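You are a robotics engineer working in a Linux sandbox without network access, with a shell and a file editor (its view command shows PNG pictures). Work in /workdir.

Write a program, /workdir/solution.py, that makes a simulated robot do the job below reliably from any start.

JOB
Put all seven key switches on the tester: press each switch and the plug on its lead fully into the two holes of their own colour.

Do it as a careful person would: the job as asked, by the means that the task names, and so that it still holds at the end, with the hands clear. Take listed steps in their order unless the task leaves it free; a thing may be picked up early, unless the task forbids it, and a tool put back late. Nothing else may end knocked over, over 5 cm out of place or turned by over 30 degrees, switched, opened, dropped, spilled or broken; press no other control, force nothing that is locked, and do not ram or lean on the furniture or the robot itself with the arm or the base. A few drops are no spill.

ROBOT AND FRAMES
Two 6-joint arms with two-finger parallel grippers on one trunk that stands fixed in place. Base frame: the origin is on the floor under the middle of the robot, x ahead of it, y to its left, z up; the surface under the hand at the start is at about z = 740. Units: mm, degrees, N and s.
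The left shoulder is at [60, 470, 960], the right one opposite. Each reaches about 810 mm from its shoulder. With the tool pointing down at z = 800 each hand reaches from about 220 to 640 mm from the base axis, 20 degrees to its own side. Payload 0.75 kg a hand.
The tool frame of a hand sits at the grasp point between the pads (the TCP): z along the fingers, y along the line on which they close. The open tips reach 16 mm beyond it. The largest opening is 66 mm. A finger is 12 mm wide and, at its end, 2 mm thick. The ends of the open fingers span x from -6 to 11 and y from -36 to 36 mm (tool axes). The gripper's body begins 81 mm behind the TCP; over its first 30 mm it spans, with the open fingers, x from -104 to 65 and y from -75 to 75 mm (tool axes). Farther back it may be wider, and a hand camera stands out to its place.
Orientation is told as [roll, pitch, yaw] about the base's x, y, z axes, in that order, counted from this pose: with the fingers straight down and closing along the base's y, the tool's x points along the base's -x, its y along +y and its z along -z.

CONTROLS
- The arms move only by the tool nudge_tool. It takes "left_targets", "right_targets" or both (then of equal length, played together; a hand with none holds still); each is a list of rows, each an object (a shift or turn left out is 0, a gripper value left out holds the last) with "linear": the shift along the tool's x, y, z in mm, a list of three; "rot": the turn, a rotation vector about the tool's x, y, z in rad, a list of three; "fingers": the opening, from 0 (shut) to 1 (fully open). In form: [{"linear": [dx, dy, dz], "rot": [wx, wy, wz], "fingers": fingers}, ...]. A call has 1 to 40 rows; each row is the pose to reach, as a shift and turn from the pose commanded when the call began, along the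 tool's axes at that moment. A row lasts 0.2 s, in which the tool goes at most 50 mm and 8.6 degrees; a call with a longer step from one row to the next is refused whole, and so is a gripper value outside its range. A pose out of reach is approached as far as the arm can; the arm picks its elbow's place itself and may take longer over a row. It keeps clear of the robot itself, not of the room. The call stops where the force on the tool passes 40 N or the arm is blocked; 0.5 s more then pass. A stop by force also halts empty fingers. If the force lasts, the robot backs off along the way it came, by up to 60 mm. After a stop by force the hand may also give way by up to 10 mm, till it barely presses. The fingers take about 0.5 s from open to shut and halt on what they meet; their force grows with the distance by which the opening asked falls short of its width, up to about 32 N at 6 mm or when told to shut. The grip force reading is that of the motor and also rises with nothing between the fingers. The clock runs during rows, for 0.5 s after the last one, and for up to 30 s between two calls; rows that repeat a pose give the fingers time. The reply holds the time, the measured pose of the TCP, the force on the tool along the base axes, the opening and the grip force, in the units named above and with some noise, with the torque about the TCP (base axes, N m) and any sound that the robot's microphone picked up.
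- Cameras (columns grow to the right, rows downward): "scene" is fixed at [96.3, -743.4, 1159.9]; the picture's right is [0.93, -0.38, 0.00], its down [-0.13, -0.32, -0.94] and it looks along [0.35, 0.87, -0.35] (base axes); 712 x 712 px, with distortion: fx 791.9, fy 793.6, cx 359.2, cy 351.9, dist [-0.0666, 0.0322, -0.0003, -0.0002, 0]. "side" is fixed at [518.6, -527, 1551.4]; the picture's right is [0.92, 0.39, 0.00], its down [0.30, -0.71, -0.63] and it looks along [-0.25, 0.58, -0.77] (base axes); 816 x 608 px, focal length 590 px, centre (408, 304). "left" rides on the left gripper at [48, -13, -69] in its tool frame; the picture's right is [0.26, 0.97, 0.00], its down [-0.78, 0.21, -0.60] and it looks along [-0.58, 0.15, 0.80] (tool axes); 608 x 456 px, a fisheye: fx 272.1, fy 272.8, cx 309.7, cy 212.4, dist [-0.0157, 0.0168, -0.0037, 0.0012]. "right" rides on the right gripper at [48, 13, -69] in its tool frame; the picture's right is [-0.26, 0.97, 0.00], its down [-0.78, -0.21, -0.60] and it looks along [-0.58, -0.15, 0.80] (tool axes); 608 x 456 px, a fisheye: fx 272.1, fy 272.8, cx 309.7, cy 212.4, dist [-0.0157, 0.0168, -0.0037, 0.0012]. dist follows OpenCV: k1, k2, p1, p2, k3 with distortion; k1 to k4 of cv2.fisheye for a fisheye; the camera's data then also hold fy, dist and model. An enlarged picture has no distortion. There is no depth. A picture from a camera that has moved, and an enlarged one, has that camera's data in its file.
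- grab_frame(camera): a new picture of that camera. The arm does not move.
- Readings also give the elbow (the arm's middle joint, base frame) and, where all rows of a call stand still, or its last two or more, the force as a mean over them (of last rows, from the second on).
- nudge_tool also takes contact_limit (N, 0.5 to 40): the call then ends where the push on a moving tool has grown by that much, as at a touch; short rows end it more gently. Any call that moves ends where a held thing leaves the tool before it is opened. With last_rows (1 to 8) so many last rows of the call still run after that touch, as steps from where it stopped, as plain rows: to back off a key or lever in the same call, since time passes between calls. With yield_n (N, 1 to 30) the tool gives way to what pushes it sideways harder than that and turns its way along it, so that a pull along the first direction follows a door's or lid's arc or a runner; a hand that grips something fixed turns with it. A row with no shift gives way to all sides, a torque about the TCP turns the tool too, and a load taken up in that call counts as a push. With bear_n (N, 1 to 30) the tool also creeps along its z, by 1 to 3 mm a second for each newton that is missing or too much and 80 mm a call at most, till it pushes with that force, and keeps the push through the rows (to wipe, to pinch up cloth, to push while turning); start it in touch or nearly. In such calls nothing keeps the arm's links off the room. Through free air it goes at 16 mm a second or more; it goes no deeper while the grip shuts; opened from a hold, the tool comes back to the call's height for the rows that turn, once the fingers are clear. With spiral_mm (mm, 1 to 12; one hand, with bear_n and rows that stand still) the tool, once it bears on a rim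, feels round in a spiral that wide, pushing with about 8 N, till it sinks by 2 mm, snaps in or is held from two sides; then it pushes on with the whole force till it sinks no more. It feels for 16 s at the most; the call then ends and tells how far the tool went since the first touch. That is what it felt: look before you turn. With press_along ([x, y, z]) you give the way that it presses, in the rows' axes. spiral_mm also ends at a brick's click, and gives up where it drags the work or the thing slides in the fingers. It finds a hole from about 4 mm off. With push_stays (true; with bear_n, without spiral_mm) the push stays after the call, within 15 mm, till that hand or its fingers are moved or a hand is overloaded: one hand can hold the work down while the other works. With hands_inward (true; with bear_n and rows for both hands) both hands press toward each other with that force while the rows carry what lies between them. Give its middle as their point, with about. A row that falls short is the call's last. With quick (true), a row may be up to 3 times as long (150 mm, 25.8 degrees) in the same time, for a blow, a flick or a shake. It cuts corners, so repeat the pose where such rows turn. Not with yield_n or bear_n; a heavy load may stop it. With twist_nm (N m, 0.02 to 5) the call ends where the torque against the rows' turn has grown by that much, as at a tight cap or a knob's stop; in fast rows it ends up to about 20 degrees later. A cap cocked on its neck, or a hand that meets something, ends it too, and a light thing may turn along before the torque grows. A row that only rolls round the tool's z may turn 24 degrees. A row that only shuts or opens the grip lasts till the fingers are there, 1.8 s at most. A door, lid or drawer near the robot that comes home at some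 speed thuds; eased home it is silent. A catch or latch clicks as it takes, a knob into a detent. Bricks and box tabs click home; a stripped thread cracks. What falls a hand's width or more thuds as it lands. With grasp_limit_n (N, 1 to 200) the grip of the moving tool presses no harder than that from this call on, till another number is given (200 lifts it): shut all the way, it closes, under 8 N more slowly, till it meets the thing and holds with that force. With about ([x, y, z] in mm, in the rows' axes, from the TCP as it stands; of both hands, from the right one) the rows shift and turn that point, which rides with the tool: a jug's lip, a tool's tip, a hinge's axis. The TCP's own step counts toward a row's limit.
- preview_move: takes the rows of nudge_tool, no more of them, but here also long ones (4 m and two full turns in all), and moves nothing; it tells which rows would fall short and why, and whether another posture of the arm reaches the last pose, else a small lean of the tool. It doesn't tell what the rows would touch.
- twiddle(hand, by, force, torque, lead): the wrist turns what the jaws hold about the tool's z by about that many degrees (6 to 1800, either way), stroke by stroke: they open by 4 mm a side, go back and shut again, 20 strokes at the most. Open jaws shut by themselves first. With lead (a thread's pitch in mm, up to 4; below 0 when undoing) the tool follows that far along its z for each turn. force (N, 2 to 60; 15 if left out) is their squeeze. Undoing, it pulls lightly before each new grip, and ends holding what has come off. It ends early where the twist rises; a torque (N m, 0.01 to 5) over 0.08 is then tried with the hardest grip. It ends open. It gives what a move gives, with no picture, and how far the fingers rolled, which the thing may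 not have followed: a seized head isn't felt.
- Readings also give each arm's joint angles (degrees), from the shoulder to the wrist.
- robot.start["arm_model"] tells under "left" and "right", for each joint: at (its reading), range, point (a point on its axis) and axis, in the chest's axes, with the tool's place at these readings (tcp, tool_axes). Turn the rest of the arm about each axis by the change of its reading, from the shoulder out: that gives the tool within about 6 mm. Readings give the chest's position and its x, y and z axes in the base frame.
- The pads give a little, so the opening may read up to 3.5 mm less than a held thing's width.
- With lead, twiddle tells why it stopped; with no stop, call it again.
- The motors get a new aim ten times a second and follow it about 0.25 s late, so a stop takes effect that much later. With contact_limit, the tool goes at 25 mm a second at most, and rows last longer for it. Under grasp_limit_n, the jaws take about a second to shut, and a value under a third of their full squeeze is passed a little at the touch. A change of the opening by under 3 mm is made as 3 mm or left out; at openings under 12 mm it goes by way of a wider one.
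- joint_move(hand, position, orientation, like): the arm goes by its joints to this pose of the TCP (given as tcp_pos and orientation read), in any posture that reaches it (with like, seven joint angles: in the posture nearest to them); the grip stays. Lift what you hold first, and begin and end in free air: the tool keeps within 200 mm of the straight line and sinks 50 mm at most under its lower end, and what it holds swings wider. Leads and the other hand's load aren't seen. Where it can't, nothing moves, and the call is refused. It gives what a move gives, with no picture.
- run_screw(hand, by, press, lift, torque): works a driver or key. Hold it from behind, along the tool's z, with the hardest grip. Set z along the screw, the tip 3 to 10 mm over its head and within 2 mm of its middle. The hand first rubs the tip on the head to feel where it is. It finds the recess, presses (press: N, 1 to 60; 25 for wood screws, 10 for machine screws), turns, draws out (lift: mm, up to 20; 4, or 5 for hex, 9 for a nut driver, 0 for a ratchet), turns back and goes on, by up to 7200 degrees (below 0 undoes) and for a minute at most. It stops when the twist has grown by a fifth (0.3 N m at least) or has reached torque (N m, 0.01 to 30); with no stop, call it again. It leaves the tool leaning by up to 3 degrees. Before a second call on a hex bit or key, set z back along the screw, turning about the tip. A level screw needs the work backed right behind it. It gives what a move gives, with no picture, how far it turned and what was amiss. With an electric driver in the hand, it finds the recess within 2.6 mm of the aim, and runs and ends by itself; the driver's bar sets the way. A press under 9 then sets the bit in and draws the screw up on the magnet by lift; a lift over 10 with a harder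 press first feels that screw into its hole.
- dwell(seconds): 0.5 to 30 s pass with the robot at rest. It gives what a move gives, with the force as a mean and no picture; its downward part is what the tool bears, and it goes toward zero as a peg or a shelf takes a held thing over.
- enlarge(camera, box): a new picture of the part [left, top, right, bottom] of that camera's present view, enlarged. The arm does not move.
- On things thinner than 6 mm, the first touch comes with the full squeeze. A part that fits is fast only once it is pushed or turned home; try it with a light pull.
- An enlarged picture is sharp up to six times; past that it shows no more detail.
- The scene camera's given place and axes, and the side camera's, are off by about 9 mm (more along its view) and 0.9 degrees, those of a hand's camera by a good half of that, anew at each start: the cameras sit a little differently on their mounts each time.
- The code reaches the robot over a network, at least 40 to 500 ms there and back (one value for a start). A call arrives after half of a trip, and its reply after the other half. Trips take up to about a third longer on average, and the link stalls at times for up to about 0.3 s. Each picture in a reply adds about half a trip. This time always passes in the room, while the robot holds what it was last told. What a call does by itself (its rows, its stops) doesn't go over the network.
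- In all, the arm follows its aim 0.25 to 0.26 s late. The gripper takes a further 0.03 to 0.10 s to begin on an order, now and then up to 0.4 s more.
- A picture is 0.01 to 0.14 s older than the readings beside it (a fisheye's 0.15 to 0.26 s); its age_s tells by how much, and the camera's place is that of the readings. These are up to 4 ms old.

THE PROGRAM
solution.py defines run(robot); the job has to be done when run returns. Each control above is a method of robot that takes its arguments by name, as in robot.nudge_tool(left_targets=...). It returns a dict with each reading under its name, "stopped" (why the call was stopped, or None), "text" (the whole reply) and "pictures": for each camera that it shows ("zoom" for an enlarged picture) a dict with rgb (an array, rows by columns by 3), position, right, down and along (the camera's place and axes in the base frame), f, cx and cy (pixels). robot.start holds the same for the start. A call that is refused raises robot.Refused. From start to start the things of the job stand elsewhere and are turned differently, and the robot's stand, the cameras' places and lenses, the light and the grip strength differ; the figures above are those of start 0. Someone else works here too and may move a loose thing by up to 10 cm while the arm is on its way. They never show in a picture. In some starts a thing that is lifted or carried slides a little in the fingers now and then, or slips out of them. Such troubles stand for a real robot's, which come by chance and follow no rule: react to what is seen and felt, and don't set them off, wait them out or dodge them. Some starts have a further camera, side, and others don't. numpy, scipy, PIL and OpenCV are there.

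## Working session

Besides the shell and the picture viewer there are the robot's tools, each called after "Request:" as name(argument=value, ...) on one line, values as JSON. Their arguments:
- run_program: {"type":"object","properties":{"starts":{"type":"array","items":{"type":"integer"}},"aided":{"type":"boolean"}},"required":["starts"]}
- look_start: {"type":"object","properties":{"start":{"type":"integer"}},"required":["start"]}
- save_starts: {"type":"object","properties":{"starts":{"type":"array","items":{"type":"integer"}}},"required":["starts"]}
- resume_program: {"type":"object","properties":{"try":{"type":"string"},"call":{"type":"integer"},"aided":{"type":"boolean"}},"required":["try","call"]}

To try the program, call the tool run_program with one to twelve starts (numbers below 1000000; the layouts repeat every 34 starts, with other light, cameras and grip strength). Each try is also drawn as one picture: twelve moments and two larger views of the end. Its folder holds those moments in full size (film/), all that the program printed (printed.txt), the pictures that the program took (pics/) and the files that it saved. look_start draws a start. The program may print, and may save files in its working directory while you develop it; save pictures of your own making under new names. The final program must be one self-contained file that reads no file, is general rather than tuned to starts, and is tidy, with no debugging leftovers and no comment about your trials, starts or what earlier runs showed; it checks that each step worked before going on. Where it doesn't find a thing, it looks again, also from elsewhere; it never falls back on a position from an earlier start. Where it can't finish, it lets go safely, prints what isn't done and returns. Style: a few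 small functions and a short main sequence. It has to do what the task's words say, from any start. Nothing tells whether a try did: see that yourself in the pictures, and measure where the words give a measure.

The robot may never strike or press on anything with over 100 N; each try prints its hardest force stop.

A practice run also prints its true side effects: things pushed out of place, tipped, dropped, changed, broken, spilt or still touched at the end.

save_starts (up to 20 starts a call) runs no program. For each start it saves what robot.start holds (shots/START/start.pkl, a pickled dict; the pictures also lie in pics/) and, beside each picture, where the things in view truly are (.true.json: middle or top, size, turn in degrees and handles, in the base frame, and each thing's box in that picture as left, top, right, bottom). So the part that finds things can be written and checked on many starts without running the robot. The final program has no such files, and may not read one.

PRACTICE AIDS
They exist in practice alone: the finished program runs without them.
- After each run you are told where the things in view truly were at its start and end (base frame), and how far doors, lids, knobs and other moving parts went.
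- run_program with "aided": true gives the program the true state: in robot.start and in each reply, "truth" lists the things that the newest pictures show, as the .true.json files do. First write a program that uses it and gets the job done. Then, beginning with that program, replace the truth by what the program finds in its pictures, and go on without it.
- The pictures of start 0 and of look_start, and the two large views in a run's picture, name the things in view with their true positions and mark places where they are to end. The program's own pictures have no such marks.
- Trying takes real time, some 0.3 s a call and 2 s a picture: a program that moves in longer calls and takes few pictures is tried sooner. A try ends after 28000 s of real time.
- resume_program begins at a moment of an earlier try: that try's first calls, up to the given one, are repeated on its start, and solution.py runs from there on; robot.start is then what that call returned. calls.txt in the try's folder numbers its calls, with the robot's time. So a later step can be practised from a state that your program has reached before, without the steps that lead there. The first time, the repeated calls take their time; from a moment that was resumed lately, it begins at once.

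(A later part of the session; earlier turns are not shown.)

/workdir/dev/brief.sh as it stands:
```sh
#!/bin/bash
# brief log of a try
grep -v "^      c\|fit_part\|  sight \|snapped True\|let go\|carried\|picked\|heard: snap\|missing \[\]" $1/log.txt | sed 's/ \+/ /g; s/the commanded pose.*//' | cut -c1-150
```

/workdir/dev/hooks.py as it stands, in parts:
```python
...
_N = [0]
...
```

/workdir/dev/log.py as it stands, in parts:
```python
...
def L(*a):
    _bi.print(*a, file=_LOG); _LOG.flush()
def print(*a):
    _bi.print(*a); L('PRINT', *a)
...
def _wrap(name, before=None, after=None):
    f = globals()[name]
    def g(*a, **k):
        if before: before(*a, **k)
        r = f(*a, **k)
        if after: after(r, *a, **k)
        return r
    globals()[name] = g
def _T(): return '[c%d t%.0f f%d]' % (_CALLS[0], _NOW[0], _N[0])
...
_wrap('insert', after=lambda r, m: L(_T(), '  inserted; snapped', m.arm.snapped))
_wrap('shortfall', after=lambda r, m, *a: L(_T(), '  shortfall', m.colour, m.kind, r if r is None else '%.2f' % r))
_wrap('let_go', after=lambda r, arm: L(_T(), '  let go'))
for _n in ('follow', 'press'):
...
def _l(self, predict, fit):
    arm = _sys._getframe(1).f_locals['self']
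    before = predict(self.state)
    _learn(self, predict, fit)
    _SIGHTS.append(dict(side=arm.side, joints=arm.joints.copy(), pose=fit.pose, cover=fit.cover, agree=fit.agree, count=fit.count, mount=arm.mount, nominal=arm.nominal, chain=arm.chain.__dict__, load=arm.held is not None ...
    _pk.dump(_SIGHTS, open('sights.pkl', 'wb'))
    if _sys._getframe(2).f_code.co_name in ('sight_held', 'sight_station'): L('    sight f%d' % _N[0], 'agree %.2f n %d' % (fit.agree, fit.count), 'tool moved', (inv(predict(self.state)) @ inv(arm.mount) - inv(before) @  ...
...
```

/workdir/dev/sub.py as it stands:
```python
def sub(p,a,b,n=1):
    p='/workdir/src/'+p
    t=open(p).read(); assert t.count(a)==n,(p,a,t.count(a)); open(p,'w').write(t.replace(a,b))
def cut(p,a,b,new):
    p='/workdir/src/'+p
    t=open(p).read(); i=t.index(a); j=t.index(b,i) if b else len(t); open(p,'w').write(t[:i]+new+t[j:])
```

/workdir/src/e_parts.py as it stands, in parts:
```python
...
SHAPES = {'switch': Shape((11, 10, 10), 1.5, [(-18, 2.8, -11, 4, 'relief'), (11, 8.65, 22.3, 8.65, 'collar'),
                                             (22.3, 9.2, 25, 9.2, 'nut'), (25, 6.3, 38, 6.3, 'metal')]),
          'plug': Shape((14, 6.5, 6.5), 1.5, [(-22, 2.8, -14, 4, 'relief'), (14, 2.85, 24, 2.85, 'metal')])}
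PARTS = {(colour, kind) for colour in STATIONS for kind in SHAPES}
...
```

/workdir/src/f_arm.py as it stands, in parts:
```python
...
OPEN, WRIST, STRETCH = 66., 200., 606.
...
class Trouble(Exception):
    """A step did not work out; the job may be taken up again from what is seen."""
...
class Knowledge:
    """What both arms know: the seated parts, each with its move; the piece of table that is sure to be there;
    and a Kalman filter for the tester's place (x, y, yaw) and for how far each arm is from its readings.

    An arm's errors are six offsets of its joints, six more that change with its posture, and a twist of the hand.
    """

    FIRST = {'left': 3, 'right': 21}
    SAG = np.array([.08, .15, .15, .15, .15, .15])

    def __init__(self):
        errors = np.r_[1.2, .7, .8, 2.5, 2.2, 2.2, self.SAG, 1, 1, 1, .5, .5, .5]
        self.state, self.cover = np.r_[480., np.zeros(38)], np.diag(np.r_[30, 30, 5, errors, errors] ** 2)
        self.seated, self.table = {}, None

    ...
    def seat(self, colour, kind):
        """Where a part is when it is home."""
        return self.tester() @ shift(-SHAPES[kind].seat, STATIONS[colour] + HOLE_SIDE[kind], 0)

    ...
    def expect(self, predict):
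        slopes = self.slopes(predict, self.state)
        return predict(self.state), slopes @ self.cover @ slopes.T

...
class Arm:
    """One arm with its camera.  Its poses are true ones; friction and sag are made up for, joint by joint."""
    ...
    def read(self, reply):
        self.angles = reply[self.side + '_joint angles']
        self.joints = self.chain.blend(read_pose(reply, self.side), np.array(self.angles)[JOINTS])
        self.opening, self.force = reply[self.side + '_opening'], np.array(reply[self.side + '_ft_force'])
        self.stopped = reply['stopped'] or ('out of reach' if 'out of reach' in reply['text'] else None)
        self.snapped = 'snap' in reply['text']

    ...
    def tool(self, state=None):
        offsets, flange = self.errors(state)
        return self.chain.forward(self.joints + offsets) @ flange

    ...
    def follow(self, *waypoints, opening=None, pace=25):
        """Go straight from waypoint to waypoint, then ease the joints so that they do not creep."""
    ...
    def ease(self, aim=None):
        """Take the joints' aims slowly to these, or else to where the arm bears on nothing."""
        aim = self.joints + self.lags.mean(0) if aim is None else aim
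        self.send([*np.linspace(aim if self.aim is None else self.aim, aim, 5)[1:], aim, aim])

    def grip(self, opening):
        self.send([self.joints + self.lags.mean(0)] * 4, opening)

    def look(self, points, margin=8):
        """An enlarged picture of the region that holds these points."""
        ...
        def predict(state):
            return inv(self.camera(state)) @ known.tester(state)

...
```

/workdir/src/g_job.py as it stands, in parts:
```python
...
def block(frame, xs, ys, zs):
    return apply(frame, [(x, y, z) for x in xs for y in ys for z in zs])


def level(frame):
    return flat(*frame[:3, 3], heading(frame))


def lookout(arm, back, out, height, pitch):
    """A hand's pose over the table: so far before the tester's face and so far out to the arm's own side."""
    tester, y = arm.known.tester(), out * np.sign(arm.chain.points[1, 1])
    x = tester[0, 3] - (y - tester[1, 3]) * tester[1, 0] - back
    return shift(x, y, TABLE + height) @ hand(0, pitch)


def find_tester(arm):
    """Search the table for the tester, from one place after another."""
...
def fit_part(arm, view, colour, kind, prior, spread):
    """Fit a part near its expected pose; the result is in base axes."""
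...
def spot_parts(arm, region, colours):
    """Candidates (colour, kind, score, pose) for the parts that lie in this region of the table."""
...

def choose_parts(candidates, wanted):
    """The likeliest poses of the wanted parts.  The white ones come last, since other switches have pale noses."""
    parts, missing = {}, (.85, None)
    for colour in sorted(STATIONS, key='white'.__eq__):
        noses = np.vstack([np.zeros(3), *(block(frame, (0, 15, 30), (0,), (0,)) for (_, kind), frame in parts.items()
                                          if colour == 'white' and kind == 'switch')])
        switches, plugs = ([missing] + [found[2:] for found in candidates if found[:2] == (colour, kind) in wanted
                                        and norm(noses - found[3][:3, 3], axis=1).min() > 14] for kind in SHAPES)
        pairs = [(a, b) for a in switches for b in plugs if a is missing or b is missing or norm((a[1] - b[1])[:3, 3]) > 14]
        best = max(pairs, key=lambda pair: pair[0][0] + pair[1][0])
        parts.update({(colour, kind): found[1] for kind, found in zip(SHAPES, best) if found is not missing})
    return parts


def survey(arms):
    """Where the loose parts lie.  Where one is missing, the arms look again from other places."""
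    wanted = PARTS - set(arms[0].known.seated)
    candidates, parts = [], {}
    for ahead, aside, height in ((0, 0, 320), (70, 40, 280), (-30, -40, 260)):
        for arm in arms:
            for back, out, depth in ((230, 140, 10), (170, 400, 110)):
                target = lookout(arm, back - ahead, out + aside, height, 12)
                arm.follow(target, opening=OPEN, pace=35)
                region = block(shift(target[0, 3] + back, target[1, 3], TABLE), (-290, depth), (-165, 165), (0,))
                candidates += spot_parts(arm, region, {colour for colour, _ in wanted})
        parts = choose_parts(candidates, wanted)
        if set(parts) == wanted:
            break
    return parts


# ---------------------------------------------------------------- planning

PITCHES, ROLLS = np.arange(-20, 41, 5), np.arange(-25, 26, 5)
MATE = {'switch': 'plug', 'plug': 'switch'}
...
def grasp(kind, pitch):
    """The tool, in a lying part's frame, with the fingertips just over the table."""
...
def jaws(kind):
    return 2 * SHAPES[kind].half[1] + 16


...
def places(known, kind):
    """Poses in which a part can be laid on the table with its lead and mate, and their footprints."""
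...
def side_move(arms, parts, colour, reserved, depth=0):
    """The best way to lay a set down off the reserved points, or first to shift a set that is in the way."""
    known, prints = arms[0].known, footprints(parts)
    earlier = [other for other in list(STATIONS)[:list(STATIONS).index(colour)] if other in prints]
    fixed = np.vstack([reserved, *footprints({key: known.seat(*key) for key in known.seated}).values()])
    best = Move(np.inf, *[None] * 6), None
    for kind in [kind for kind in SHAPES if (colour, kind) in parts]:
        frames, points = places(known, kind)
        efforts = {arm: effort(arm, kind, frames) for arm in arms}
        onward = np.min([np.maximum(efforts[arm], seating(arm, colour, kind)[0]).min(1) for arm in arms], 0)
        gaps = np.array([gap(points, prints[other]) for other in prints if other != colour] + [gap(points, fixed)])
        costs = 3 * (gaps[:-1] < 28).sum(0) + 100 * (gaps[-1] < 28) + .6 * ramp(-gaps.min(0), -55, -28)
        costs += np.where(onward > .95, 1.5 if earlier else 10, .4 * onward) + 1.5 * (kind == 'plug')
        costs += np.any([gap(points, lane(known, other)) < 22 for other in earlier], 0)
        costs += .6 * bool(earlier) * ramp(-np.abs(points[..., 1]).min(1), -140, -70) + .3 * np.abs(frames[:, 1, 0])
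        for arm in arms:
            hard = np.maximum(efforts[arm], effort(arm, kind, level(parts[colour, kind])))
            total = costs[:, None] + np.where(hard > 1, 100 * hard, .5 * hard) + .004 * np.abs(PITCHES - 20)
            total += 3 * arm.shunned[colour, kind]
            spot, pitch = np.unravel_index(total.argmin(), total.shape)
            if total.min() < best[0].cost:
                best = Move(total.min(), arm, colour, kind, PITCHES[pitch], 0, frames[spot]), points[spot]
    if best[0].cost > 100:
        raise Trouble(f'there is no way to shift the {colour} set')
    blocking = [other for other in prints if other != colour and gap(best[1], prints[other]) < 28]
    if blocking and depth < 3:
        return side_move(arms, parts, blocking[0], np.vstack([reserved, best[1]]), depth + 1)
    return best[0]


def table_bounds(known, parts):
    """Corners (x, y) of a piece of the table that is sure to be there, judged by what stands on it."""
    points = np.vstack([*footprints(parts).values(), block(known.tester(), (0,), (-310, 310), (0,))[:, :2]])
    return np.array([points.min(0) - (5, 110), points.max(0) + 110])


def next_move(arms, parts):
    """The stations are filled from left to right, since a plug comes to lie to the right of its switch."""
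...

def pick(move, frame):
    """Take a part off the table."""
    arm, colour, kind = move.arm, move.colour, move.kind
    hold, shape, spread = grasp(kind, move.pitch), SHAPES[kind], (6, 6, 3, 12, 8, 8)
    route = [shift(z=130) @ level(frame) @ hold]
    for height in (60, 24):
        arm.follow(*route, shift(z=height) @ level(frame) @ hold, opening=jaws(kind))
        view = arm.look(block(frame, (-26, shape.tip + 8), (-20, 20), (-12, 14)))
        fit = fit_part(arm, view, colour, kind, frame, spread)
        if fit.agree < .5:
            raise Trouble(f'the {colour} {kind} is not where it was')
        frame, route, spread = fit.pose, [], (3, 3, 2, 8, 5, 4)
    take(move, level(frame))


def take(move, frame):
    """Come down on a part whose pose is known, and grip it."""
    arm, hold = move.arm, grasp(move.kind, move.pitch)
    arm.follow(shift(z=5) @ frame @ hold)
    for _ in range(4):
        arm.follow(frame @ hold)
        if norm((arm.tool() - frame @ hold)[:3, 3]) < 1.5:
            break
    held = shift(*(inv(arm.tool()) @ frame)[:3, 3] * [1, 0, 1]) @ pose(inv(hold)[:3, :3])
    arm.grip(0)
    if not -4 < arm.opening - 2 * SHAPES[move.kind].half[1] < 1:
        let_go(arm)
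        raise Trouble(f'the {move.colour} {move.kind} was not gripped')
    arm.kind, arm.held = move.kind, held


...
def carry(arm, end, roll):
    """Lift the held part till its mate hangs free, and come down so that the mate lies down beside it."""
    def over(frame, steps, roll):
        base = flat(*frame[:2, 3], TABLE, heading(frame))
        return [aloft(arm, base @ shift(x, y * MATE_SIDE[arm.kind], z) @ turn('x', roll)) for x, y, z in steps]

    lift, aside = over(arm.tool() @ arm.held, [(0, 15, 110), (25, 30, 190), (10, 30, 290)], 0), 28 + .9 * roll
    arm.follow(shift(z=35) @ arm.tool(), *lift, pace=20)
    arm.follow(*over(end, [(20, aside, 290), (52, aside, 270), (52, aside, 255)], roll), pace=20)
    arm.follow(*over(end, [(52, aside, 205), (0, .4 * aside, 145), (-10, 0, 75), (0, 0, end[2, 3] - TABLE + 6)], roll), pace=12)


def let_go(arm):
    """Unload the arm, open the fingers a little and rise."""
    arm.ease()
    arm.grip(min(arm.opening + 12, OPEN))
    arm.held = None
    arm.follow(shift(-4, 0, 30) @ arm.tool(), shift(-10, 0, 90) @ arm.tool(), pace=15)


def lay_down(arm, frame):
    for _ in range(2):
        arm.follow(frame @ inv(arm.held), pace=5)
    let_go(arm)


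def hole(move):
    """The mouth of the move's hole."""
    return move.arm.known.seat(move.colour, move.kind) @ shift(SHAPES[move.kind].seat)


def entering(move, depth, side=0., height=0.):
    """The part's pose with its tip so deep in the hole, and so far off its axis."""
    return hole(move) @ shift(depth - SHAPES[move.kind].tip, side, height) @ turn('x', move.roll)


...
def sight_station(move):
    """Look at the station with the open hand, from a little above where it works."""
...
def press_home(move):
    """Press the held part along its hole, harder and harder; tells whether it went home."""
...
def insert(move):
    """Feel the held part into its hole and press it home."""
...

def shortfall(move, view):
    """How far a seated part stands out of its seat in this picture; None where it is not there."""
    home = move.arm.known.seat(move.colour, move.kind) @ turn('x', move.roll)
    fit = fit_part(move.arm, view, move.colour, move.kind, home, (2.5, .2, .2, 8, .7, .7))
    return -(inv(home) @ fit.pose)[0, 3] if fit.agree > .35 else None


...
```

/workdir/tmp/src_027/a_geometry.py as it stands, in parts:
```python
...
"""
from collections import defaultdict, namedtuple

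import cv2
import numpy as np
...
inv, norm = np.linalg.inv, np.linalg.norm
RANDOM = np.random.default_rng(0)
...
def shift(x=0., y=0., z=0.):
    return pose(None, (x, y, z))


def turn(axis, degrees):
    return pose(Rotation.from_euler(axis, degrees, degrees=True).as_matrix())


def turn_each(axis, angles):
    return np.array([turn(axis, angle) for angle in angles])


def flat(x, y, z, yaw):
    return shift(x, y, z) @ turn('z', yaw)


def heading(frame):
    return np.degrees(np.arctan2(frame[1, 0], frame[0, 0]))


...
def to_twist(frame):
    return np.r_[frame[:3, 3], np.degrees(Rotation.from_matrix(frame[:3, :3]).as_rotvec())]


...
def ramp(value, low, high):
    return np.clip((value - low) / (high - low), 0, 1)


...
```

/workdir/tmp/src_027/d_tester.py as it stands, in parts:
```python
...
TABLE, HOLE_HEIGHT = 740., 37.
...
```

```bash
cd /workdir; cat > tmp/e.py <<'EOF'
exec(open('/workdir/dev/sub.py').read())
sub('g_job.py', '''def choose_parts(candidates, wanted):
    """The likeliest poses of the wanted parts.  The white ones come last, since other switches have pale noses."""
    parts, missing = {}, (.85, None)''', '''def choose_parts(candidates, wanted, least):
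    """The likeliest poses of the wanted parts.  The white ones come last, since other switches have pale noses."""
    parts, missing = {}, (least, None)''')
cut('g_job.py', "def survey(arms):", "# ---------------------------------------------------------------- planning", '''def survey(arms):
    """Where the loose parts lie.  Where one is missing, the arms look again from other places."""
    wanted, candidates, parts = PARTS - set(arms[0].known.seated), [], {}
    for ahead, aside, height, least in ((0, 0, 320, .95), (70, 40, 280, .95), (-30, -40, 260, .65)):
        if set(parts) == wanted:
            break
        for arm in arms:
            for back, out, depth in ((230, 140, 10), (170, 400, 110)):
                target = lookout(arm, back - ahead, out + aside + RANDOM.uniform(-15, 15), height, 12)
                arm.follow(target, opening=OPEN, pace=35)
                region = block(shift(target[0, 3] + back, target[1, 3], TABLE), (-290, depth), (-165, 165), (0,))
                candidates += spot_parts(arm, region, {colour for colour, _ in wanted})
        parts = choose_parts(candidates, wanted, least)
    return parts


''')
sub('g_job.py', "1.5 * (kind == 'plug')", "4 * (kind == 'plug')")
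cut('g_job.py', "def pick(move", "def take(move", '''def pick(move, frame):
    """Take a part off the table, after two looks from nearer and nearer."""
    arm, colour, kind = move.arm, move.colour, move.kind
    hold, shape, spread = grasp(kind, move.pitch), SHAPES[kind], (6, 6, 3, 12, 8, 8)
    route = [shift(z=130) @ level(frame) @ hold]
    for height, room in ((60, 30), (24, 20)):
        arm.follow(*route, shift(z=height) @ level(frame) @ hold, opening=jaws(kind))
        view = arm.look(block(frame, (-6 - room, shape.tip - 12 + room), (-room, room), (-12, 14)))
        fit = fit_part(arm, view, colour, kind, frame, spread)
        if fit.agree < .6 and route:
            fit = max(fit, *(fit_part(arm, view, colour, kind, frame @ lean, (9, 9, 5, 20, 15, 20))
                             for lean in turn_each('y', (-25, 0, 25, 50))), key=lambda f: f.agree)
        if fit.agree < .5:
            raise Trouble(f'the {colour} {kind} is not where it was')
        frame, route, spread = fit.pose, [], (3, 3, 2, 8, 5, 4)
    take(move, level(frame))


''')
sub('g_job.py', """    lift, aside = over(arm.tool() @ arm.held, [(0, 15, 110), (25, 30, 190), (10, 30, 290)], 0), 28 + .9 * roll
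""", """    lift = over(arm.tool() @ arm.held, [(0, 15, 110), (25, 30, 190), (10, 30, 290)], 0)
    aside = {'switch': 28, 'plug': 65}[arm.kind] + .9 * roll
""")
cut('g_job.py', "def shortfall(move", None, '''def shortfall(move):
    """How far a part stands out of its seat; None where it is not in its hole."""
    view, home = sight_station(move), move.arm.known.seat(move.colour, move.kind) @ turn('x', move.roll)
    fit = fit_part(move.arm, view, move.colour, move.kind, home, (2.5, .2, .2, 8, .7, .7))
    if fit.agree < .55:
        fit = max(fit, fit_part(move.arm, view, move.colour, move.kind, home @ shift(-6), (4, 1, 1.5, 20, 5, 3)),
                  key=lambda f: f.agree)
    return -(inv(home) @ fit.pose)[0, 3] if fit.agree > .35 else None


def inspect(move):
    """Note whether a part is in its hole, and press it in again while it stands out."""
    arm, key = move.arm, (move.colour, move.kind)
    for allowed in (1.3, 1.8, 2.5):
        short = shortfall(move)
        if short is None:
            arm.known.seated.pop(key, None)
            return
        arm.known.seated[key] = move
        if short < allowed:
            return
        arm.grip(jaws(move.kind))
        take(move, arm.known.seat(*key) @ shift(-short) @ turn('x', move.roll))
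        if not press_home(move):
            insert(move)
        let_go(arm)
    raise Trouble(f'the {move.colour} {move.kind} stands out of its hole')


def perform(move, frame):
    """Take a part from where it lies and press it home, or lay it down elsewhere."""
    arm, key = move.arm, (move.colour, move.kind)
    arm.shunned[key] += .1 + .2 * ramp(-np.abs(PITCHES - move.pitch), -25, 0)
    if move.place is None:
        sight_station(move)
    pick(move, frame)
    end = entering(move, -13) if move.place is None else move.place
    if (move.colour, MATE[move.kind]) in arm.known.seated:
        arm.follow(shift(-5, 0, 30) @ arm.tool(), shift(-12, 0, 6) @ end @ inv(arm.held), pace=12)
    else:
        carry(arm, end, move.roll)
    if move.place is None:
        arm.known.unchecked.append(move)
        insert(move)
        let_go(arm)
    else:
        lay_down(arm, end)
    del arm.shunned[key]


def withdraw(arm):
    rest = lookout(arm, 170, 400, 320, 12)
    if norm((rest - arm.tool())[:3, 3]) > 40:
        arm.follow(shift(z=max(0, 930 - arm.tool()[2, 3])) @ arm.tool(), rest, opening=OPEN, pace=35)


def clear_hand(arm):
    """Set down whatever the hand still holds, away from the tester, and withdraw."""
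    if arm.held is not None and arm.opening > 6:
        tester, shape = arm.known.tester(), SHAPES[arm.kind]
        away = shift(*tester[:3, 0] * min(0, -25 - (inv(tester) @ arm.tool() @ arm.held)[0, 3] - shape.tip))
        arm.ease()
        arm.follow(away @ arm.tool(), pace=5)
        frame = arm.tool() @ arm.held
        lay_down(arm, flat(*frame[:2, 3], TABLE + shape.half[2] + 1, heading(frame)))
    arm.held = None
    withdraw(arm)


# ---------------------------------------------------------------- the job

def take_bearings(arms):
    for arm in arms:
        clear_hand(arm)
    for arm in arms:
        find_tester(arm)
        withdraw(arm)


def inspect_unchecked(arms):
    unchecked = arms[0].known.unchecked
    while unchecked:
        withdraw(next(arm for arm in arms if arm is not unchecked[0].arm))
        inspect(unchecked[0])
        unchecked.pop(0)
    for arm in arms:
        withdraw(arm)


def step(arms):
    """Check the last move, look at the table and make the next one; tells whether the job is done."""
    known = arms[0].known
    inspect_unchecked(arms)
    if set(known.seated) == PARTS:
        known.unchecked = sorted(known.seated.values(), key=lambda move: move.arm.side)
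        inspect_unchecked(arms)
        return set(known.seated) == PARTS
    parts = survey(arms)
    if not parts:
        raise Trouble('the remaining parts were not found')
    known.table = table_bounds(known, parts) if known.table is None else known.table
    move = next_move(arms, parts)
    perform(move, parts[move.colour, move.kind])
    return False


def run(robot):
    known, lost = Knowledge(), True
    arms = [Arm(robot, side, known) for side in ('left', 'right')]
    for _ in range(50):
        try:
            if lost:
                take_bearings(arms)
            lost = False
            if step(arms):
                return
        except (Trouble, robot.Refused) as trouble:
            print(trouble)
            lost = True
    for arm in arms:
        with suppress(Trouble, robot.Refused):
            clear_hand(arm)
    undone = PARTS - set(known.seated) | {(move.colour, move.kind) for move in known.unchecked}
    print('Not done:', ', '.join(map(' '.join, sorted(undone))) or 'the last check')
''')
sub('f_arm.py', "self.seated, self.table = {}, None", "self.seated, self.unchecked, self.table = {}, [], None")
sub('f_arm.py', '''the seated parts, each with its move; the piece of table that is sure to be there;
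    and a Kalman''', '''the seated parts, each with its move; the moves still to be checked; the piece of table
    that is sure to be there; and a Kalman''')
sub('a_geometry.py', "from collections import defaultdict, namedtuple\n", "from collections import defaultdict, namedtuple\nfrom contextlib import suppress\n")
EOF
python3 tmp/e.py; python3 - <<'EOF'
t=open('/workdir/dev/log.py').read()
t=t.replace("""    before = predict(self.state)
""","""    before, _c = self.expect(predict); _m = to_twist(inv(before) @ fit.pose); _nis = _m @ inv(_c + fit.cover) @ _m
    if _nis > 40: L('    surprise f%d %.0f' % (_N[0], _nis), _sys._getframe(2).f_code.co_name, _m)
""")
t=t.replace("_wrap('shortfall', after=lambda r, m, *a:","_wrap('shortfall', after=lambda r, m:")
t=t.replace("_wrap('let_go'","_wrap('press_home', after=lambda r, m: L(_T(), '  REPRESS', r) if _sys._getframe(2).f_code.co_name == 'inspect' else None)\n_wrap('let_go'")
open('/workdir/dev/log.py','w').write(t)
EOF
cat > dev/stat.sh <<'EOF'
#!/bin/bash
# one short report per try
for d in "$@"; do
  echo "== $d moves $(grep -c MOVE $d/log.txt) $(grep END $d/log.txt) surprises $(grep -c surprise $d/log.txt) nosnap $(grep -c 'snapped False' $d/log.txt) repress $(grep -c REPRESS $d/log.txt) missing $(grep survey $d/log.txt | grep -vc 'missing \[\]') maxshort $(grep shortfall $d/log.txt | awk '{print $NF}' | sort -g | sed -n '1p;$p' | tr '\n' ' ')"
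  grep "PRINT\|Error\|DROP" $d/log.txt | cut -c1-130 | uniq -c | head -${N:-6}
done
EOF
chmod +x dev/stat.sh; python3 dev/build.py dev/hooks.py dev/log.py; rm -rf runs/00* runs/01* runs/02[0-5]*
```

```text
(no output)
```

Request:
run_program(starts=[5,10,11,13,14,15,16,18])

```text
start 5: the program ran to its end; ended at 1489 s after 703 calls; force stops 0; side effects: none; picture: runs/028_start5/film.png
truly, at the start (base frame, mm): red switch lead middle [236.0, -21.0, 744.0]; red key switch middle [301.0, 9.0, 750.0], turned -88.0 degrees; red test plug middle [305.0, -43.0, 746.0], turned -88.0 degrees; white switch lead middle [295.0, 341.0, 744.0]; white key switch middle [355.0, 371.0, 750.0], turned -79.0 degrees; white test plug middle [367.0, 321.0, 746.0], turned -79.0 degrees; green switch lead middle [277.0, -133.0, 744.0]; green key switch middle [334.0, -89.0, 750.0], turned -75.0 degrees; green test plug middle [349.0, -139.0, 746.0], turned -75.0 degrees; orange switch lead middle [217.0, 284.0, 744.0]; orange key switch middle [284.0, 309.0, 750.0], turned -92.0 degrees; orange test plug middle [284.0, 257.0, 746.0], turned -92.0 degrees; blue switch lead middle [301.0, -361.0, 744.0]; blue key switch middle [338.0, -300.0, 750.0], turned -53.0 degrees; blue test plug middle [370.0, -341.0, 746.0], turned -53.0 degrees; yellow switch lead middle [307.0, 37.0, 744.0]
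truly, at the end (base frame, mm): red switch lead middle [351.0, 320.0, 768.0]; red key switch middle [416.0, 340.0, 777.0], turned -91.0 degrees; red test plug middle [417.0, 300.0, 777.0], turned -91.0 degrees; white switch lead middle [353.0, 238.0, 763.0]; white key switch middle [415.0, 256.0, 777.0], turned -128.0 degrees; white test plug middle [416.0, 216.0, 777.0], turned -90.0 degrees; green switch lead middle [349.0, 151.0, 766.0]; green key switch middle [414.0, 172.0, 777.0], turned -91.0 degrees; green test plug middle [415.0, 132.0, 777.0], turned -91.0 degrees; orange switch lead middle [349.0, 67.0, 765.0]; orange key switch middle [413.0, 88.0, 777.0], turned -91.0 degrees; orange test plug middle [414.0, 48.0, 777.0], turned -90.0 degrees; blue switch lead middle [347.0, -14.0, 766.0]; blue key switch middle [412.0, 4.0, 777.0], turned -91.0 degrees; blue test plug middle [413.0, -36.0, 777.0], turned -91.0 degrees; yellow switch lead middle [348.0, -88.0, 766.0]

start 10: the program ran to its end; ended at 2736 s after 1368 calls; force stops 0; side effects: none; picture: runs/028_start10/film.png
truly, at the start (base frame, mm): red switch lead middle [315.0, -207.0, 744.0]; red key switch middle [360.0, -151.0, 750.0], turned -61.0 degrees; red test plug middle [387.0, -196.0, 746.0], turned -61.0 degrees; white switch lead middle [262.0, 277.0, 744.0]; white key switch middle [333.0, 288.0, 750.0], turned -104.0 degrees; white test plug middle [323.0, 237.0, 746.0], turned -104.0 degrees; green switch lead middle [359.0, -363.0, 744.0]; green key switch middle [419.0, -325.0, 750.0], turned -80.0 degrees; green test plug middle [430.0, -376.0, 746.0], turned -80.0 degrees; orange switch lead middle [359.0, 163.0, 744.0]; orange key switch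 middle [419.0, 201.0, 750.0], turned -80.0 degrees; orange test plug middle [430.0, 150.0, 746.0], turned -80.0 degrees; blue switch lead middle [280.0, -459.0, 744.0]; blue key switch middle [342.0, -425.0, 750.0], turned -83.0 degrees; blue test plug middle [350.0, -476.0, 746.0], turned -83.0 degrees; yellow switch lead middle [354.0, -14.0, 753.0]
truly, at the end (base frame, mm): red switch lead middle [393.0, 130.0, 765.0]; red key switch middle [456.0, 155.0, 777.0], turned -87.0 degrees; red test plug middle [460.0, 115.0, 777.0], turned -87.0 degrees; white switch lead middle [396.0, 46.0, 767.0]; white key switch middle [460.0, 71.0, 777.0], turned -88.0 degrees; white test plug middle [464.0, 31.0, 777.0], turned -87.0 degrees; green switch lead middle [400.0, -35.0, 766.0]; green key switch middle [464.0, -13.0, 777.0], turned -88.0 degrees; green test plug middle [467.0, -53.0, 777.0], turned -88.0 degrees; orange switch lead middle [454.0, 270.0, 744.0]; orange key switch middle [523.0, 294.0, 750.0], turned -92.0 degrees; orange test plug middle [517.0, 252.0, 746.0], turned -81.0 degrees; blue switch lead middle [280.0, -459.0, 744.0]; blue key switch middle [342.0, -425.0, 750.0], turned -83.0 degrees; blue test plug middle [350.0, -476.0, 746.0], turned -83.0 degrees; yellow switch lead middle [406.0, -541.0, 746.0]
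Not done: blue plug, blue switch, orange plug, orange switch, purple plug, purple switch, yellow plug, yellow switch

start 11: the program ran to its end; ended at 1347 s after 672 calls; force stops 0; side effects: none; picture: runs/028_start11/film.png
truly, at the start (base frame, mm): red switch lead middle [344.0, -34.0, 744.0]; red key switch middle [410.0, -9.0, 750.0], turned -92.0 degrees; red test plug middle [411.0, -61.0, 746.0], turned -91.0 degrees; white switch lead middle [277.0, 392.0, 744.0]; white key switch middle [333.0, 437.0, 750.0], turned -74.0 degrees; white test plug middle [349.0, 387.0, 746.0], turned -74.0 degrees; green switch lead middle [294.0, -128.0, 744.0]; green key switch middle [365.0, -117.0, 750.0], turned -104.0 degrees; green test plug middle [355.0, -168.0, 746.0], turned -104.0 degrees; orange switch lead middle [319.0, 267.0, 744.0]; orange key switch middle [371.0, 316.0, 750.0], turned -69.0 degrees; orange test plug middle [391.0, 268.0, 746.0], turned -69.0 degrees; blue switch lead middle [333.0, -245.0, 744.0]; blue key switch middle [404.0, -233.0, 750.0], turned -103.0 degrees; blue test plug middle [394.0, -284.0, 746.0], turned -103.0 degrees; yellow switch lead middle [298.0, 73.0, 744.0]
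truly, at the end (base frame, mm): red switch lead middle [466.0, 369.0, 768.0]; red key switch middle [533.0, 381.0, 777.0], turned -96.0 degrees; red test plug middle [530.0, 341.0, 777.0], turned -96.0 degrees; white switch lead middle [457.0, 283.0, 766.0]; white key switch middle [524.0, 298.0, 777.0], turned -96.0 degrees; white test plug middle [521.0, 258.0, 777.0], turned -96.0 degrees; green switch lead middle [447.0, 200.0, 765.0]; green key switch middle [514.0, 214.0, 777.0], turned -96.0 degrees; green test plug middle [511.0, 174.0, 777.0], turned -96.0 degrees; orange switch lead middle [439.0, 117.0, 765.0]; orange key switch middle [505.0, 131.0, 777.0], turned -96.0 degrees; orange test plug middle [503.0, 91.0, 777.0], turned -96.0 degrees; blue switch lead middle [430.0, 35.0, 766.0]; blue key switch middle [496.0, 47.0, 777.0], turned -96.0 degrees; blue test plug middle [494.0, 7.0, 777.0], turned -96.0 degrees; yellow switch lead middle [420.0, -52.0, 767.0]

start 13: the program ran to its end; ended at 2557 s after 1196 calls; force stops 0; side effects: none; picture: runs/028_start13/film.png
truly, at the start (base frame, mm): red switch lead middle [247.0, -168.0, 744.0]; red key switch middle [296.0, -116.0, 750.0], turned -65.0 degrees; red test plug middle [319.0, -163.0, 746.0], turned -65.0 degrees; white switch lead middle [323.0, 370.0, 744.0]; white key switch middle [392.0, 351.0, 750.0], turned -127.0 degrees; white test plug middle [362.0, 308.0, 746.0], turned -127.0 degrees; green switch lead middle [242.0, -301.0, 744.0]; green key switch middle [282.0, -242.0, 750.0], turned -56.0 degrees; green test plug middle [312.0, -284.0, 746.0], turned -56.0 degrees; orange switch lead middle [253.0, 167.0, 745.0]; orange key switch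 middle [301.0, 221.0, 750.0], turned -65.0 degrees; orange test plug middle [325.0, 174.0, 747.0], turned -64.0 degrees; blue switch lead middle [354.0, -415.0, 744.0]; blue key switch middle [425.0, -415.0, 750.0], turned -112.0 degrees; blue test plug middle [408.0, -464.0, 746.0], turned -112.0 degrees; yellow switch lead middle [323.0, -49.0, 744.0]
truly, at the end (base frame, mm): red switch lead middle [366.0, 209.0, 765.0]; red key switch middle [429.0, 236.0, 777.0], turned -85.0 degrees; red test plug middle [434.0, 196.0, 777.0], turned -84.0 degrees; white switch lead middle [373.0, 125.0, 766.0]; white key switch middle [436.0, 152.0, 777.0], turned -85.0 degrees; white test plug middle [441.0, 112.0, 777.0], turned -85.0 degrees; green switch lead middle [380.0, 43.0, 765.0]; green key switch middle [443.0, 69.0, 777.0], turned -85.0 degrees; green test plug middle [448.0, 29.0, 777.0], turned -85.0 degrees; orange switch lead middle [388.0, -43.0, 765.0]; orange key switch middle [450.0, -15.0, 777.0], turned -85.0 degrees; orange test plug middle [455.0, -55.0, 777.0], turned -85.0 degrees; blue switch lead middle [395.0, -125.0, 766.0]; blue key switch middle [457.0, -99.0, 777.0], turned -85.0 degrees; blue test plug middle [462.0, -139.0, 777.0], turned -85.0 degrees; yellow switch lead middle [402.0, -209.0, 765.0]
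the purple switch was not gripped
the purple switch was not gripped
the purple switch was not gripped
the purple switch was not gripped
the purple switch was not gripped
the purple switch was not gripped
the purple switch was not gripped
the purple switch was not gripped
the purple switch was not gripped
the purple switch was not gripped
the purple switch was not gripped
the purple switch was not gripped
the purple switch was not gripped
the purple switch was not gripped
the purple switch was not gripped
the purple switch was not gripped

start 14: the program ran to its end; ended at 1778 s after 808 calls; force stops 1, the hardest at 40 N; side effects: none; picture: runs/028_start14/film.png
truly, at the start (base frame, mm): red switch lead middle [386.0, -139.0, 751.0]; red key switch middle [449.0, -116.0, 750.0], turned -95.0 degrees; red test plug middle [447.0, -168.0, 746.0], turned -95.0 degrees; white switch lead middle [256.0, 269.0, 744.0]; white key switch middle [311.0, 315.0, 750.0], turned -73.0 degrees; white test plug middle [328.0, 265.0, 746.0], turned -73.0 degrees; green switch lead middle [304.0, -183.0, 744.0]; green key switch middle [361.0, -140.0, 750.0], turned -75.0 degrees; green test plug middle [376.0, -189.0, 746.0], turned -74.0 degrees; orange switch lead middle [366.0, 204.0, 744.0]; orange key switch middle [437.0, 209.0, 750.0], turned -108.0 degrees; orange test plug middle [423.0, 159.0, 746.0], turned -108.0 degrees; blue switch lead middle [390.0, -381.0, 744.0]; blue key switch middle [438.0, -329.0, 750.0], turned -65.0 degrees; blue test plug middle [462.0, -375.0, 746.0], turned -64.0 degrees; yellow switch lead middle [382.0, -38.0, 744.0]
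truly, at the end (base frame, mm): red switch lead middle [428.0, 209.0, 772.0]; red key switch middle [489.0, 232.0, 777.0], turned -89.0 degrees; red test plug middle [492.0, 191.0, 777.0], turned -89.0 degrees; white switch lead middle [426.0, 124.0, 766.0]; white key switch middle [491.0, 148.0, 777.0], turned -89.0 degrees; white test plug middle [494.0, 107.0, 777.0], turned -88.0 degrees; green switch lead middle [428.0, 42.0, 766.0]; green key switch middle [493.0, 64.0, 777.0], turned -89.0 degrees; green test plug middle [495.0, 24.0, 777.0], turned -89.0 degrees; orange switch lead middle [431.0, -44.0, 765.0]; orange key switch middle [495.0, -20.0, 777.0], turned -89.0 degrees; orange test plug middle [497.0, -61.0, 777.0], turned -88.0 degrees; blue switch lead middle [432.0, -126.0, 766.0]; blue key switch middle [496.0, -104.0, 777.0], turned -89.0 degrees; blue test plug middle [499.0, -144.0, 777.0], turned -88.0 degrees; yellow switch lead middle [434.0, -211.0, 766.0]
the right arm was stopped: stopped in row 6 (right hand): the force on the tool passed its limit at 40 N (the readings are from after the stop); the commanded pose is now the measured one
the blue switch was not gripped
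the blue switch was not gripped
the blue switch was not gripped
the blue switch was not gripped

start 15: the program ran to its end; ended at 2713 s after 1420 calls; force stops 0; side effects: none; picture: runs/028_start15/film.png
truly, at the start (base frame, mm): red switch lead middle [269.0, -144.0, 744.0]; red key switch middle [327.0, -103.0, 750.0], turned -77.0 degrees; red test plug middle [341.0, -153.0, 746.0], turned -77.0 degrees; white switch lead middle [292.0, 394.0, 744.0]; white key switch middle [363.0, 400.0, 750.0], turned -107.0 degrees; white test plug middle [349.0, 350.0, 746.0], turned -107.0 degrees; green switch lead middle [262.0, -231.0, 744.0]; green key switch middle [333.0, -218.0, 750.0], turned -102.0 degrees; green test plug middle [324.0, -269.0, 746.0], turned -102.0 degrees; orange switch lead middle [268.0, 207.0, 744.0]; orange key switch middle [337.0, 229.0, 750.0], turned -95.0 degrees; orange test plug middle [334.0, 177.0, 746.0], turned -95.0 degrees; blue switch lead middle [341.0, -483.0, 744.0]; blue key switch middle [388.0, -429.0, 750.0], turned -63.0 degrees; blue test plug middle [413.0, -475.0, 746.0], turned -63.0 degrees; yellow switch lead middle [249.0, -43.0, 744.0]
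truly, at the end (base frame, mm): red switch lead middle [348.0, 252.0, 765.0]; red key switch middle [413.0, 269.0, 777.0], turned -94.0 degrees; red test plug middle [413.0, 229.0, 777.0], turned -93.0 degrees; white switch lead middle [342.0, 167.0, 766.0]; white key switch middle [408.0, 185.0, 777.0], turned -94.0 degrees; white test plug middle [408.0, 145.0, 777.0], turned -93.0 degrees; green switch lead middle [337.0, 85.0, 766.0]; green key switch middle [403.0, 101.0, 777.0], turned -93.0 degrees; green test plug middle [403.0, 61.0, 777.0], turned -93.0 degrees; orange switch lead middle [333.0, 0.0, 765.0]; orange key switch middle [398.0, 17.0, 777.0], turned -94.0 degrees; orange test plug middle [398.0, -23.0, 777.0], turned -93.0 degrees; blue switch lead middle [328.0, -83.0, 766.0]; blue key switch middle [393.0, -67.0, 777.0], turned -93.0 degrees; blue test plug middle [392.0, -107.0, 777.0], turned -93.0 degrees; yellow switch lead middle [323.0, -167.0, 766.0]
Not done: purple plug, purple switch

start 16: the program ran to its end; ended at 1478 s after 816 calls; force stops 0; side effects: none; picture: runs/028_start16/film.png
truly, at the start (base frame, mm): red switch lead middle [289.0, -66.0, 744.0]; red key switch middle [360.0, -65.0, 750.0], turned -111.0 degrees; red test plug middle [343.0, -114.0, 746.0], turned -111.0 degrees; white switch lead middle [365.0, 380.0, 744.0]; white key switch middle [429.0, 413.0, 750.0], turned -85.0 degrees; white test plug middle [435.0, 361.0, 746.0], turned -85.0 degrees; green switch lead middle [310.0, -201.0, 744.0]; green key switch middle [371.0, -164.0, 750.0], turned -81.0 degrees; green test plug middle [381.0, -215.0, 746.0], turned -81.0 degrees; orange switch lead middle [373.0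, 223.0, 744.0]; orange key switch middle [413.0, 283.0, 750.0], turned -56.0 degrees; orange test plug middle [443.0, 241.0, 746.0], turned -56.0 degrees; blue switch lead middle [272.0, -296.0, 744.0]; blue key switch middle [341.0, -280.0, 750.0], turned -99.0 degrees; blue test plug middle [335.0, -331.0, 746.0], turned -99.0 degrees; yellow switch lead middle [335.0, 28.0, 744.0]
truly, at the end (base frame, mm): red switch lead middle [465.0, 276.0, 767.0]; red key switch middle [532.0, 289.0, 777.0], turned -96.0 degrees; red test plug middle [529.0, 249.0, 777.0], turned -96.0 degrees; white switch lead middle [456.0, 190.0, 766.0]; white key switch middle [522.0, 205.0, 777.0], turned -96.0 degrees; white test plug middle [520.0, 165.0, 777.0], turned -96.0 degrees; green switch lead middle [447.0, 108.0, 766.0]; green key switch middle [513.0, 122.0, 777.0], turned -96.0 degrees; green test plug middle [511.0, 82.0, 777.0], turned -96.0 degrees; orange switch lead middle [438.0, 23.0, 765.0]; orange key switch middle [504.0, 38.0, 777.0], turned -96.0 degrees; orange test plug middle [502.0, -2.0, 777.0], turned -96.0 degrees; blue switch lead middle [429.0, -58.0, 766.0]; blue key switch middle [495.0, -45.0, 777.0], turned -96.0 degrees; blue test plug middle [493.0, -85.0, 777.0], turned -96.0 degrees; yellow switch lead middle [420.0, -142.0, 765.0]

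start 18: the program ran to its end; ended at 1323 s after 653 calls; force stops 0; side effects: none; picture: runs/028_start18/film.png
truly, at the start (base frame, mm): red switch lead middle [288.0, -9.0, 744.0]; red key switch middle [359.0, -10.0, 750.0], turned -113.0 degrees; red test plug middle [340.0, -58.0, 746.0], turned -113.0 degrees; white switch lead middle [242.0, 379.0, 744.0]; white key switch middle [296.0, 429.0, 750.0], turned -67.0 degrees; white test plug middle [312.0, 379.0, 746.0], turned -69.0 degrees; green switch lead middle [309.0, -139.0, 744.0]; green key switch middle [376.0, -113.0, 750.0], turned -91.0 degrees; green test plug middle [377.0, -165.0, 746.0], turned -91.0 degrees; orange switch lead middle [273.0, 323.0, 744.0]; orange key switch middle [344.0, 334.0, 750.0], turned -103.0 degrees; orange test plug middle [333.0, 283.0, 746.0], turned -103.0 degrees; blue switch lead middle [218.0, -238.0, 744.0]; blue key switch middle [284.0, -209.0, 750.0], turned -89.0 degrees; blue test plug middle [287.0, -261.0, 746.0], turned -89.0 degrees; yellow switch lead middle [281.0, 95.0, 744.0]
truly, at the end (base frame, mm): red switch lead middle [362.0, 276.0, 767.0]; red key switch middle [424.0, 304.0, 777.0], turned -84.0 degrees; red test plug middle [430.0, 264.0, 777.0], turned -83.0 degrees; white switch lead middle [372.0, 192.0, 765.0]; white key switch middle [434.0, 220.0, 777.0], turned -84.0 degrees; white test plug middle [440.0, 181.0, 777.0], turned -83.0 degrees; green switch lead middle [381.0, 110.0, 766.0]; green key switch middle [443.0, 137.0, 777.0], turned -84.0 degrees; green test plug middle [449.0, 97.0, 777.0], turned -83.0 degrees; orange switch lead middle [391.0, 25.0, 764.0]; orange key switch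 middle [453.0, 53.0, 777.0], turned -84.0 degrees; orange test plug middle [459.0, 14.0, 777.0], turned -83.0 degrees; blue switch lead middle [400.0, -56.0, 765.0]; blue key switch middle [462.0, -30.0, 777.0], turned -83.0 degrees; blue test plug middle [468.0, -70.0, 777.0], turned -83.0 degrees; yellow switch lead middle [410.0, -141.0, 766.0]
```

```bash
cd /workdir; dev/stat.sh runs/028_*; bash dev/brief.sh runs/028_start10 | grep -v shortfall | sed -n 8,24p | cut -c1-120; bash dev/brief.sh runs/028_start15 | grep -v shortfall | sed -n 14,26p | cut -c1-120
```

```text
== runs/028_start10 moves 50 [c1368 t2736 f352] END surprises 0 nosnap 0 repress 0 missing 0 maxshort -0.23 0.52 
      1 PRINT Not done: blue plug, blue switch, orange plug, orange switch, purple plug, purple switch, yellow plug, yellow switch
== runs/028_start11 moves 19 [c672 t1347 f188] END surprises 0 nosnap 0 repress 0 missing 0 maxshort -0.37 0.92 
== runs/028_start13 moves 37 [c1196 t2556 f334] END surprises 0 nosnap 0 repress 0 missing 0 maxshort -0.28 0.86 
     16 PRINT the purple switch was not gripped
== runs/028_start14 moves 19 [c808 t1778 f208] END surprises 0 nosnap 0 repress 0 missing 0 maxshort None 43.22 
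      1 PRINT the right arm was stopped: stopped in row 6 (right hand): the force on the tool passed its limit at 40 N (the readings are f
      4 PRINT the blue switch was not gripped
== runs/028_start15 moves 50 [c1420 t2713 f376] END surprises 0 nosnap 0 repress 0 missing 0 maxshort -0.24 -0.03 
      1 PRINT Not done: purple plug, purple switch
== runs/028_start16 moves 19 [c816 t1477 f256] END surprises 0 nosnap 0 repress 0 missing 0 maxshort -0.37 0.56 
== runs/028_start18 moves 18 [c653 t1323 f182] END surprises 0 nosnap 0 repress 0 missing 0 maxshort -0.18 0.71 
== runs/028_start5 moves 21 [c703 t1489 f200] END surprises 0 nosnap 0 repress 0 missing 0 maxshort -0.23 0.24 
[c228 t453 f62] MOVE left white plug p30 cost 0.47 (446 14 747 | -3) HOME (460 30 777 | 2) roll 0
[c262 t507 f72] MOVE right green switch p10 cost 0.41 (408 -328 750 | 16) HOME (451 -14 777 | 2) roll 25
[c304 t589 f82] MOVE right green plug p25 cost 0.29 (428 -83 747 | -26) HOME (463 -53 777 | 2) roll 10
[c340 t648 f92] MOVE right purple switch p5 cost 1.06 (352 -147 750 | -2) to (391 -247 750 | 0) roll 0
[c364 t698 f98] MOVE left orange switch p10 cost 0.42 (512 293 750 | -6) to (511 293 750 | 0) roll 0
[c391 t751 f104] MOVE left orange switch p10 cost 0.42 (512 293 750 | -8) to (511 293 750 | 0) roll 0
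[c415 t800 f110] MOVE left orange switch p10 cost 0.42 (512 294 750 | -7) to (511 293 750 | 0) roll 0
[c439 t850 f116] MOVE left orange switch p10 cost 0.42 (512 293 750 | -7) to (511 293 750 | 0) roll 0
[c463 t899 f122] MOVE left orange switch p10 cost 0.42 (511 294 750 | -6) to (511 293 750 | 0) roll 0
[c487 t948 f128] MOVE left orange switch p10 cost 0.42 (512 294 750 | -5) to (511 293 750 | 0) roll 0
[c511 t997 f134] MOVE left orange switch p10 cost 0.42 (512 293 750 | -6) to (511 293 750 | 0) roll 0
[c535 t1046 f140] MOVE left orange switch p10 cost 0.42 (512 294 750 | -7) to (511 293 750 | 0) roll 0
[c559 t1096 f146] MOVE left orange switch p10 cost 0.42 (512 293 750 | -7) to (511 293 750 | 0) roll 0
[c583 t1145 f152] MOVE left orange switch p10 cost 0.42 (512 292 750 | -5) to (511 293 750 | 0) roll 0
[c607 t1194 f158] MOVE left orange switch p10 cost 0.42 (512 293 750 | -7) to (511 293 750 | 0) roll 0
[c631 t1244 f164] MOVE left orange switch p10 cost 0.42 (513 293 750 | -6) to (511 293 750 | 0) roll 0
[c655 t1293 f170] MOVE left orange switch p10 cost 0.42 (513 293 750 | -5) to (511 293 750 | 0) roll 0
[c474 t883 f138] MOVE right blue switch p5 cost 0.35 (377 -429 750 | 26) HOME (376 -62 777 | -3) roll 5
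[c511 t956 f148] MOVE right blue plug p20 cost 0.00 (360 -127 747 | -22) HOME (386 -102 777 | -3) roll 5
[c553 t1023 f162] MOVE right yellow switch p5 cost 0.16 (414 -551 750 | -8) HOME (373 -145 777 | -3) roll 0
[c590 t1095 f172] MOVE right yellow plug p25 cost 0.12 (356 -209 746 | -13) HOME (382 -186 777 | -3) roll 0
[c623 t1146 f182] MOVE left purple switch p-10 cost 10.13 (277 530 750 | -15) to (276 388 750 | 0) roll 0
[c647 t1195 f188] MOVE left purple switch p-10 cost 10.12 (278 389 750 | -5) to (276 388 750 | 0) roll 0
[c671 t1242 f194] MOVE left purple switch p-10 cost 10.12 (278 389 750 | -6) to (276 388 750 | 0) roll 0
[c695 t1289 f200] MOVE left purple switch p-10 cost 10.12 (280 388 750 | -6) to (276 388 750 | 0) roll 0
[c719 t1337 f206] MOVE left purple switch p-10 cost 10.12 (277 390 750 | -9) to (276 388 750 | 0) roll 0
[c743 t1384 f212] MOVE left purple switch p-10 cost 10.12 (278 389 750 | -6) to (276 388 750 | 0) roll 0
[c768 t1432 f218] MOVE left purple switch p-10 cost 10.12 (277 391 750 | -5) to (276 388 750 | 0) roll 0
[c792 t1479 f224] MOVE left purple switch p-10 cost 10.12 (277 390 750 | -6) to (276 388 750 | 0) roll 0
[c816 t1526 f230] MOVE left purple switch p-10 cost 10.12 (276 390 750 | -6) to (276 388 750 | 0) roll 0
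```

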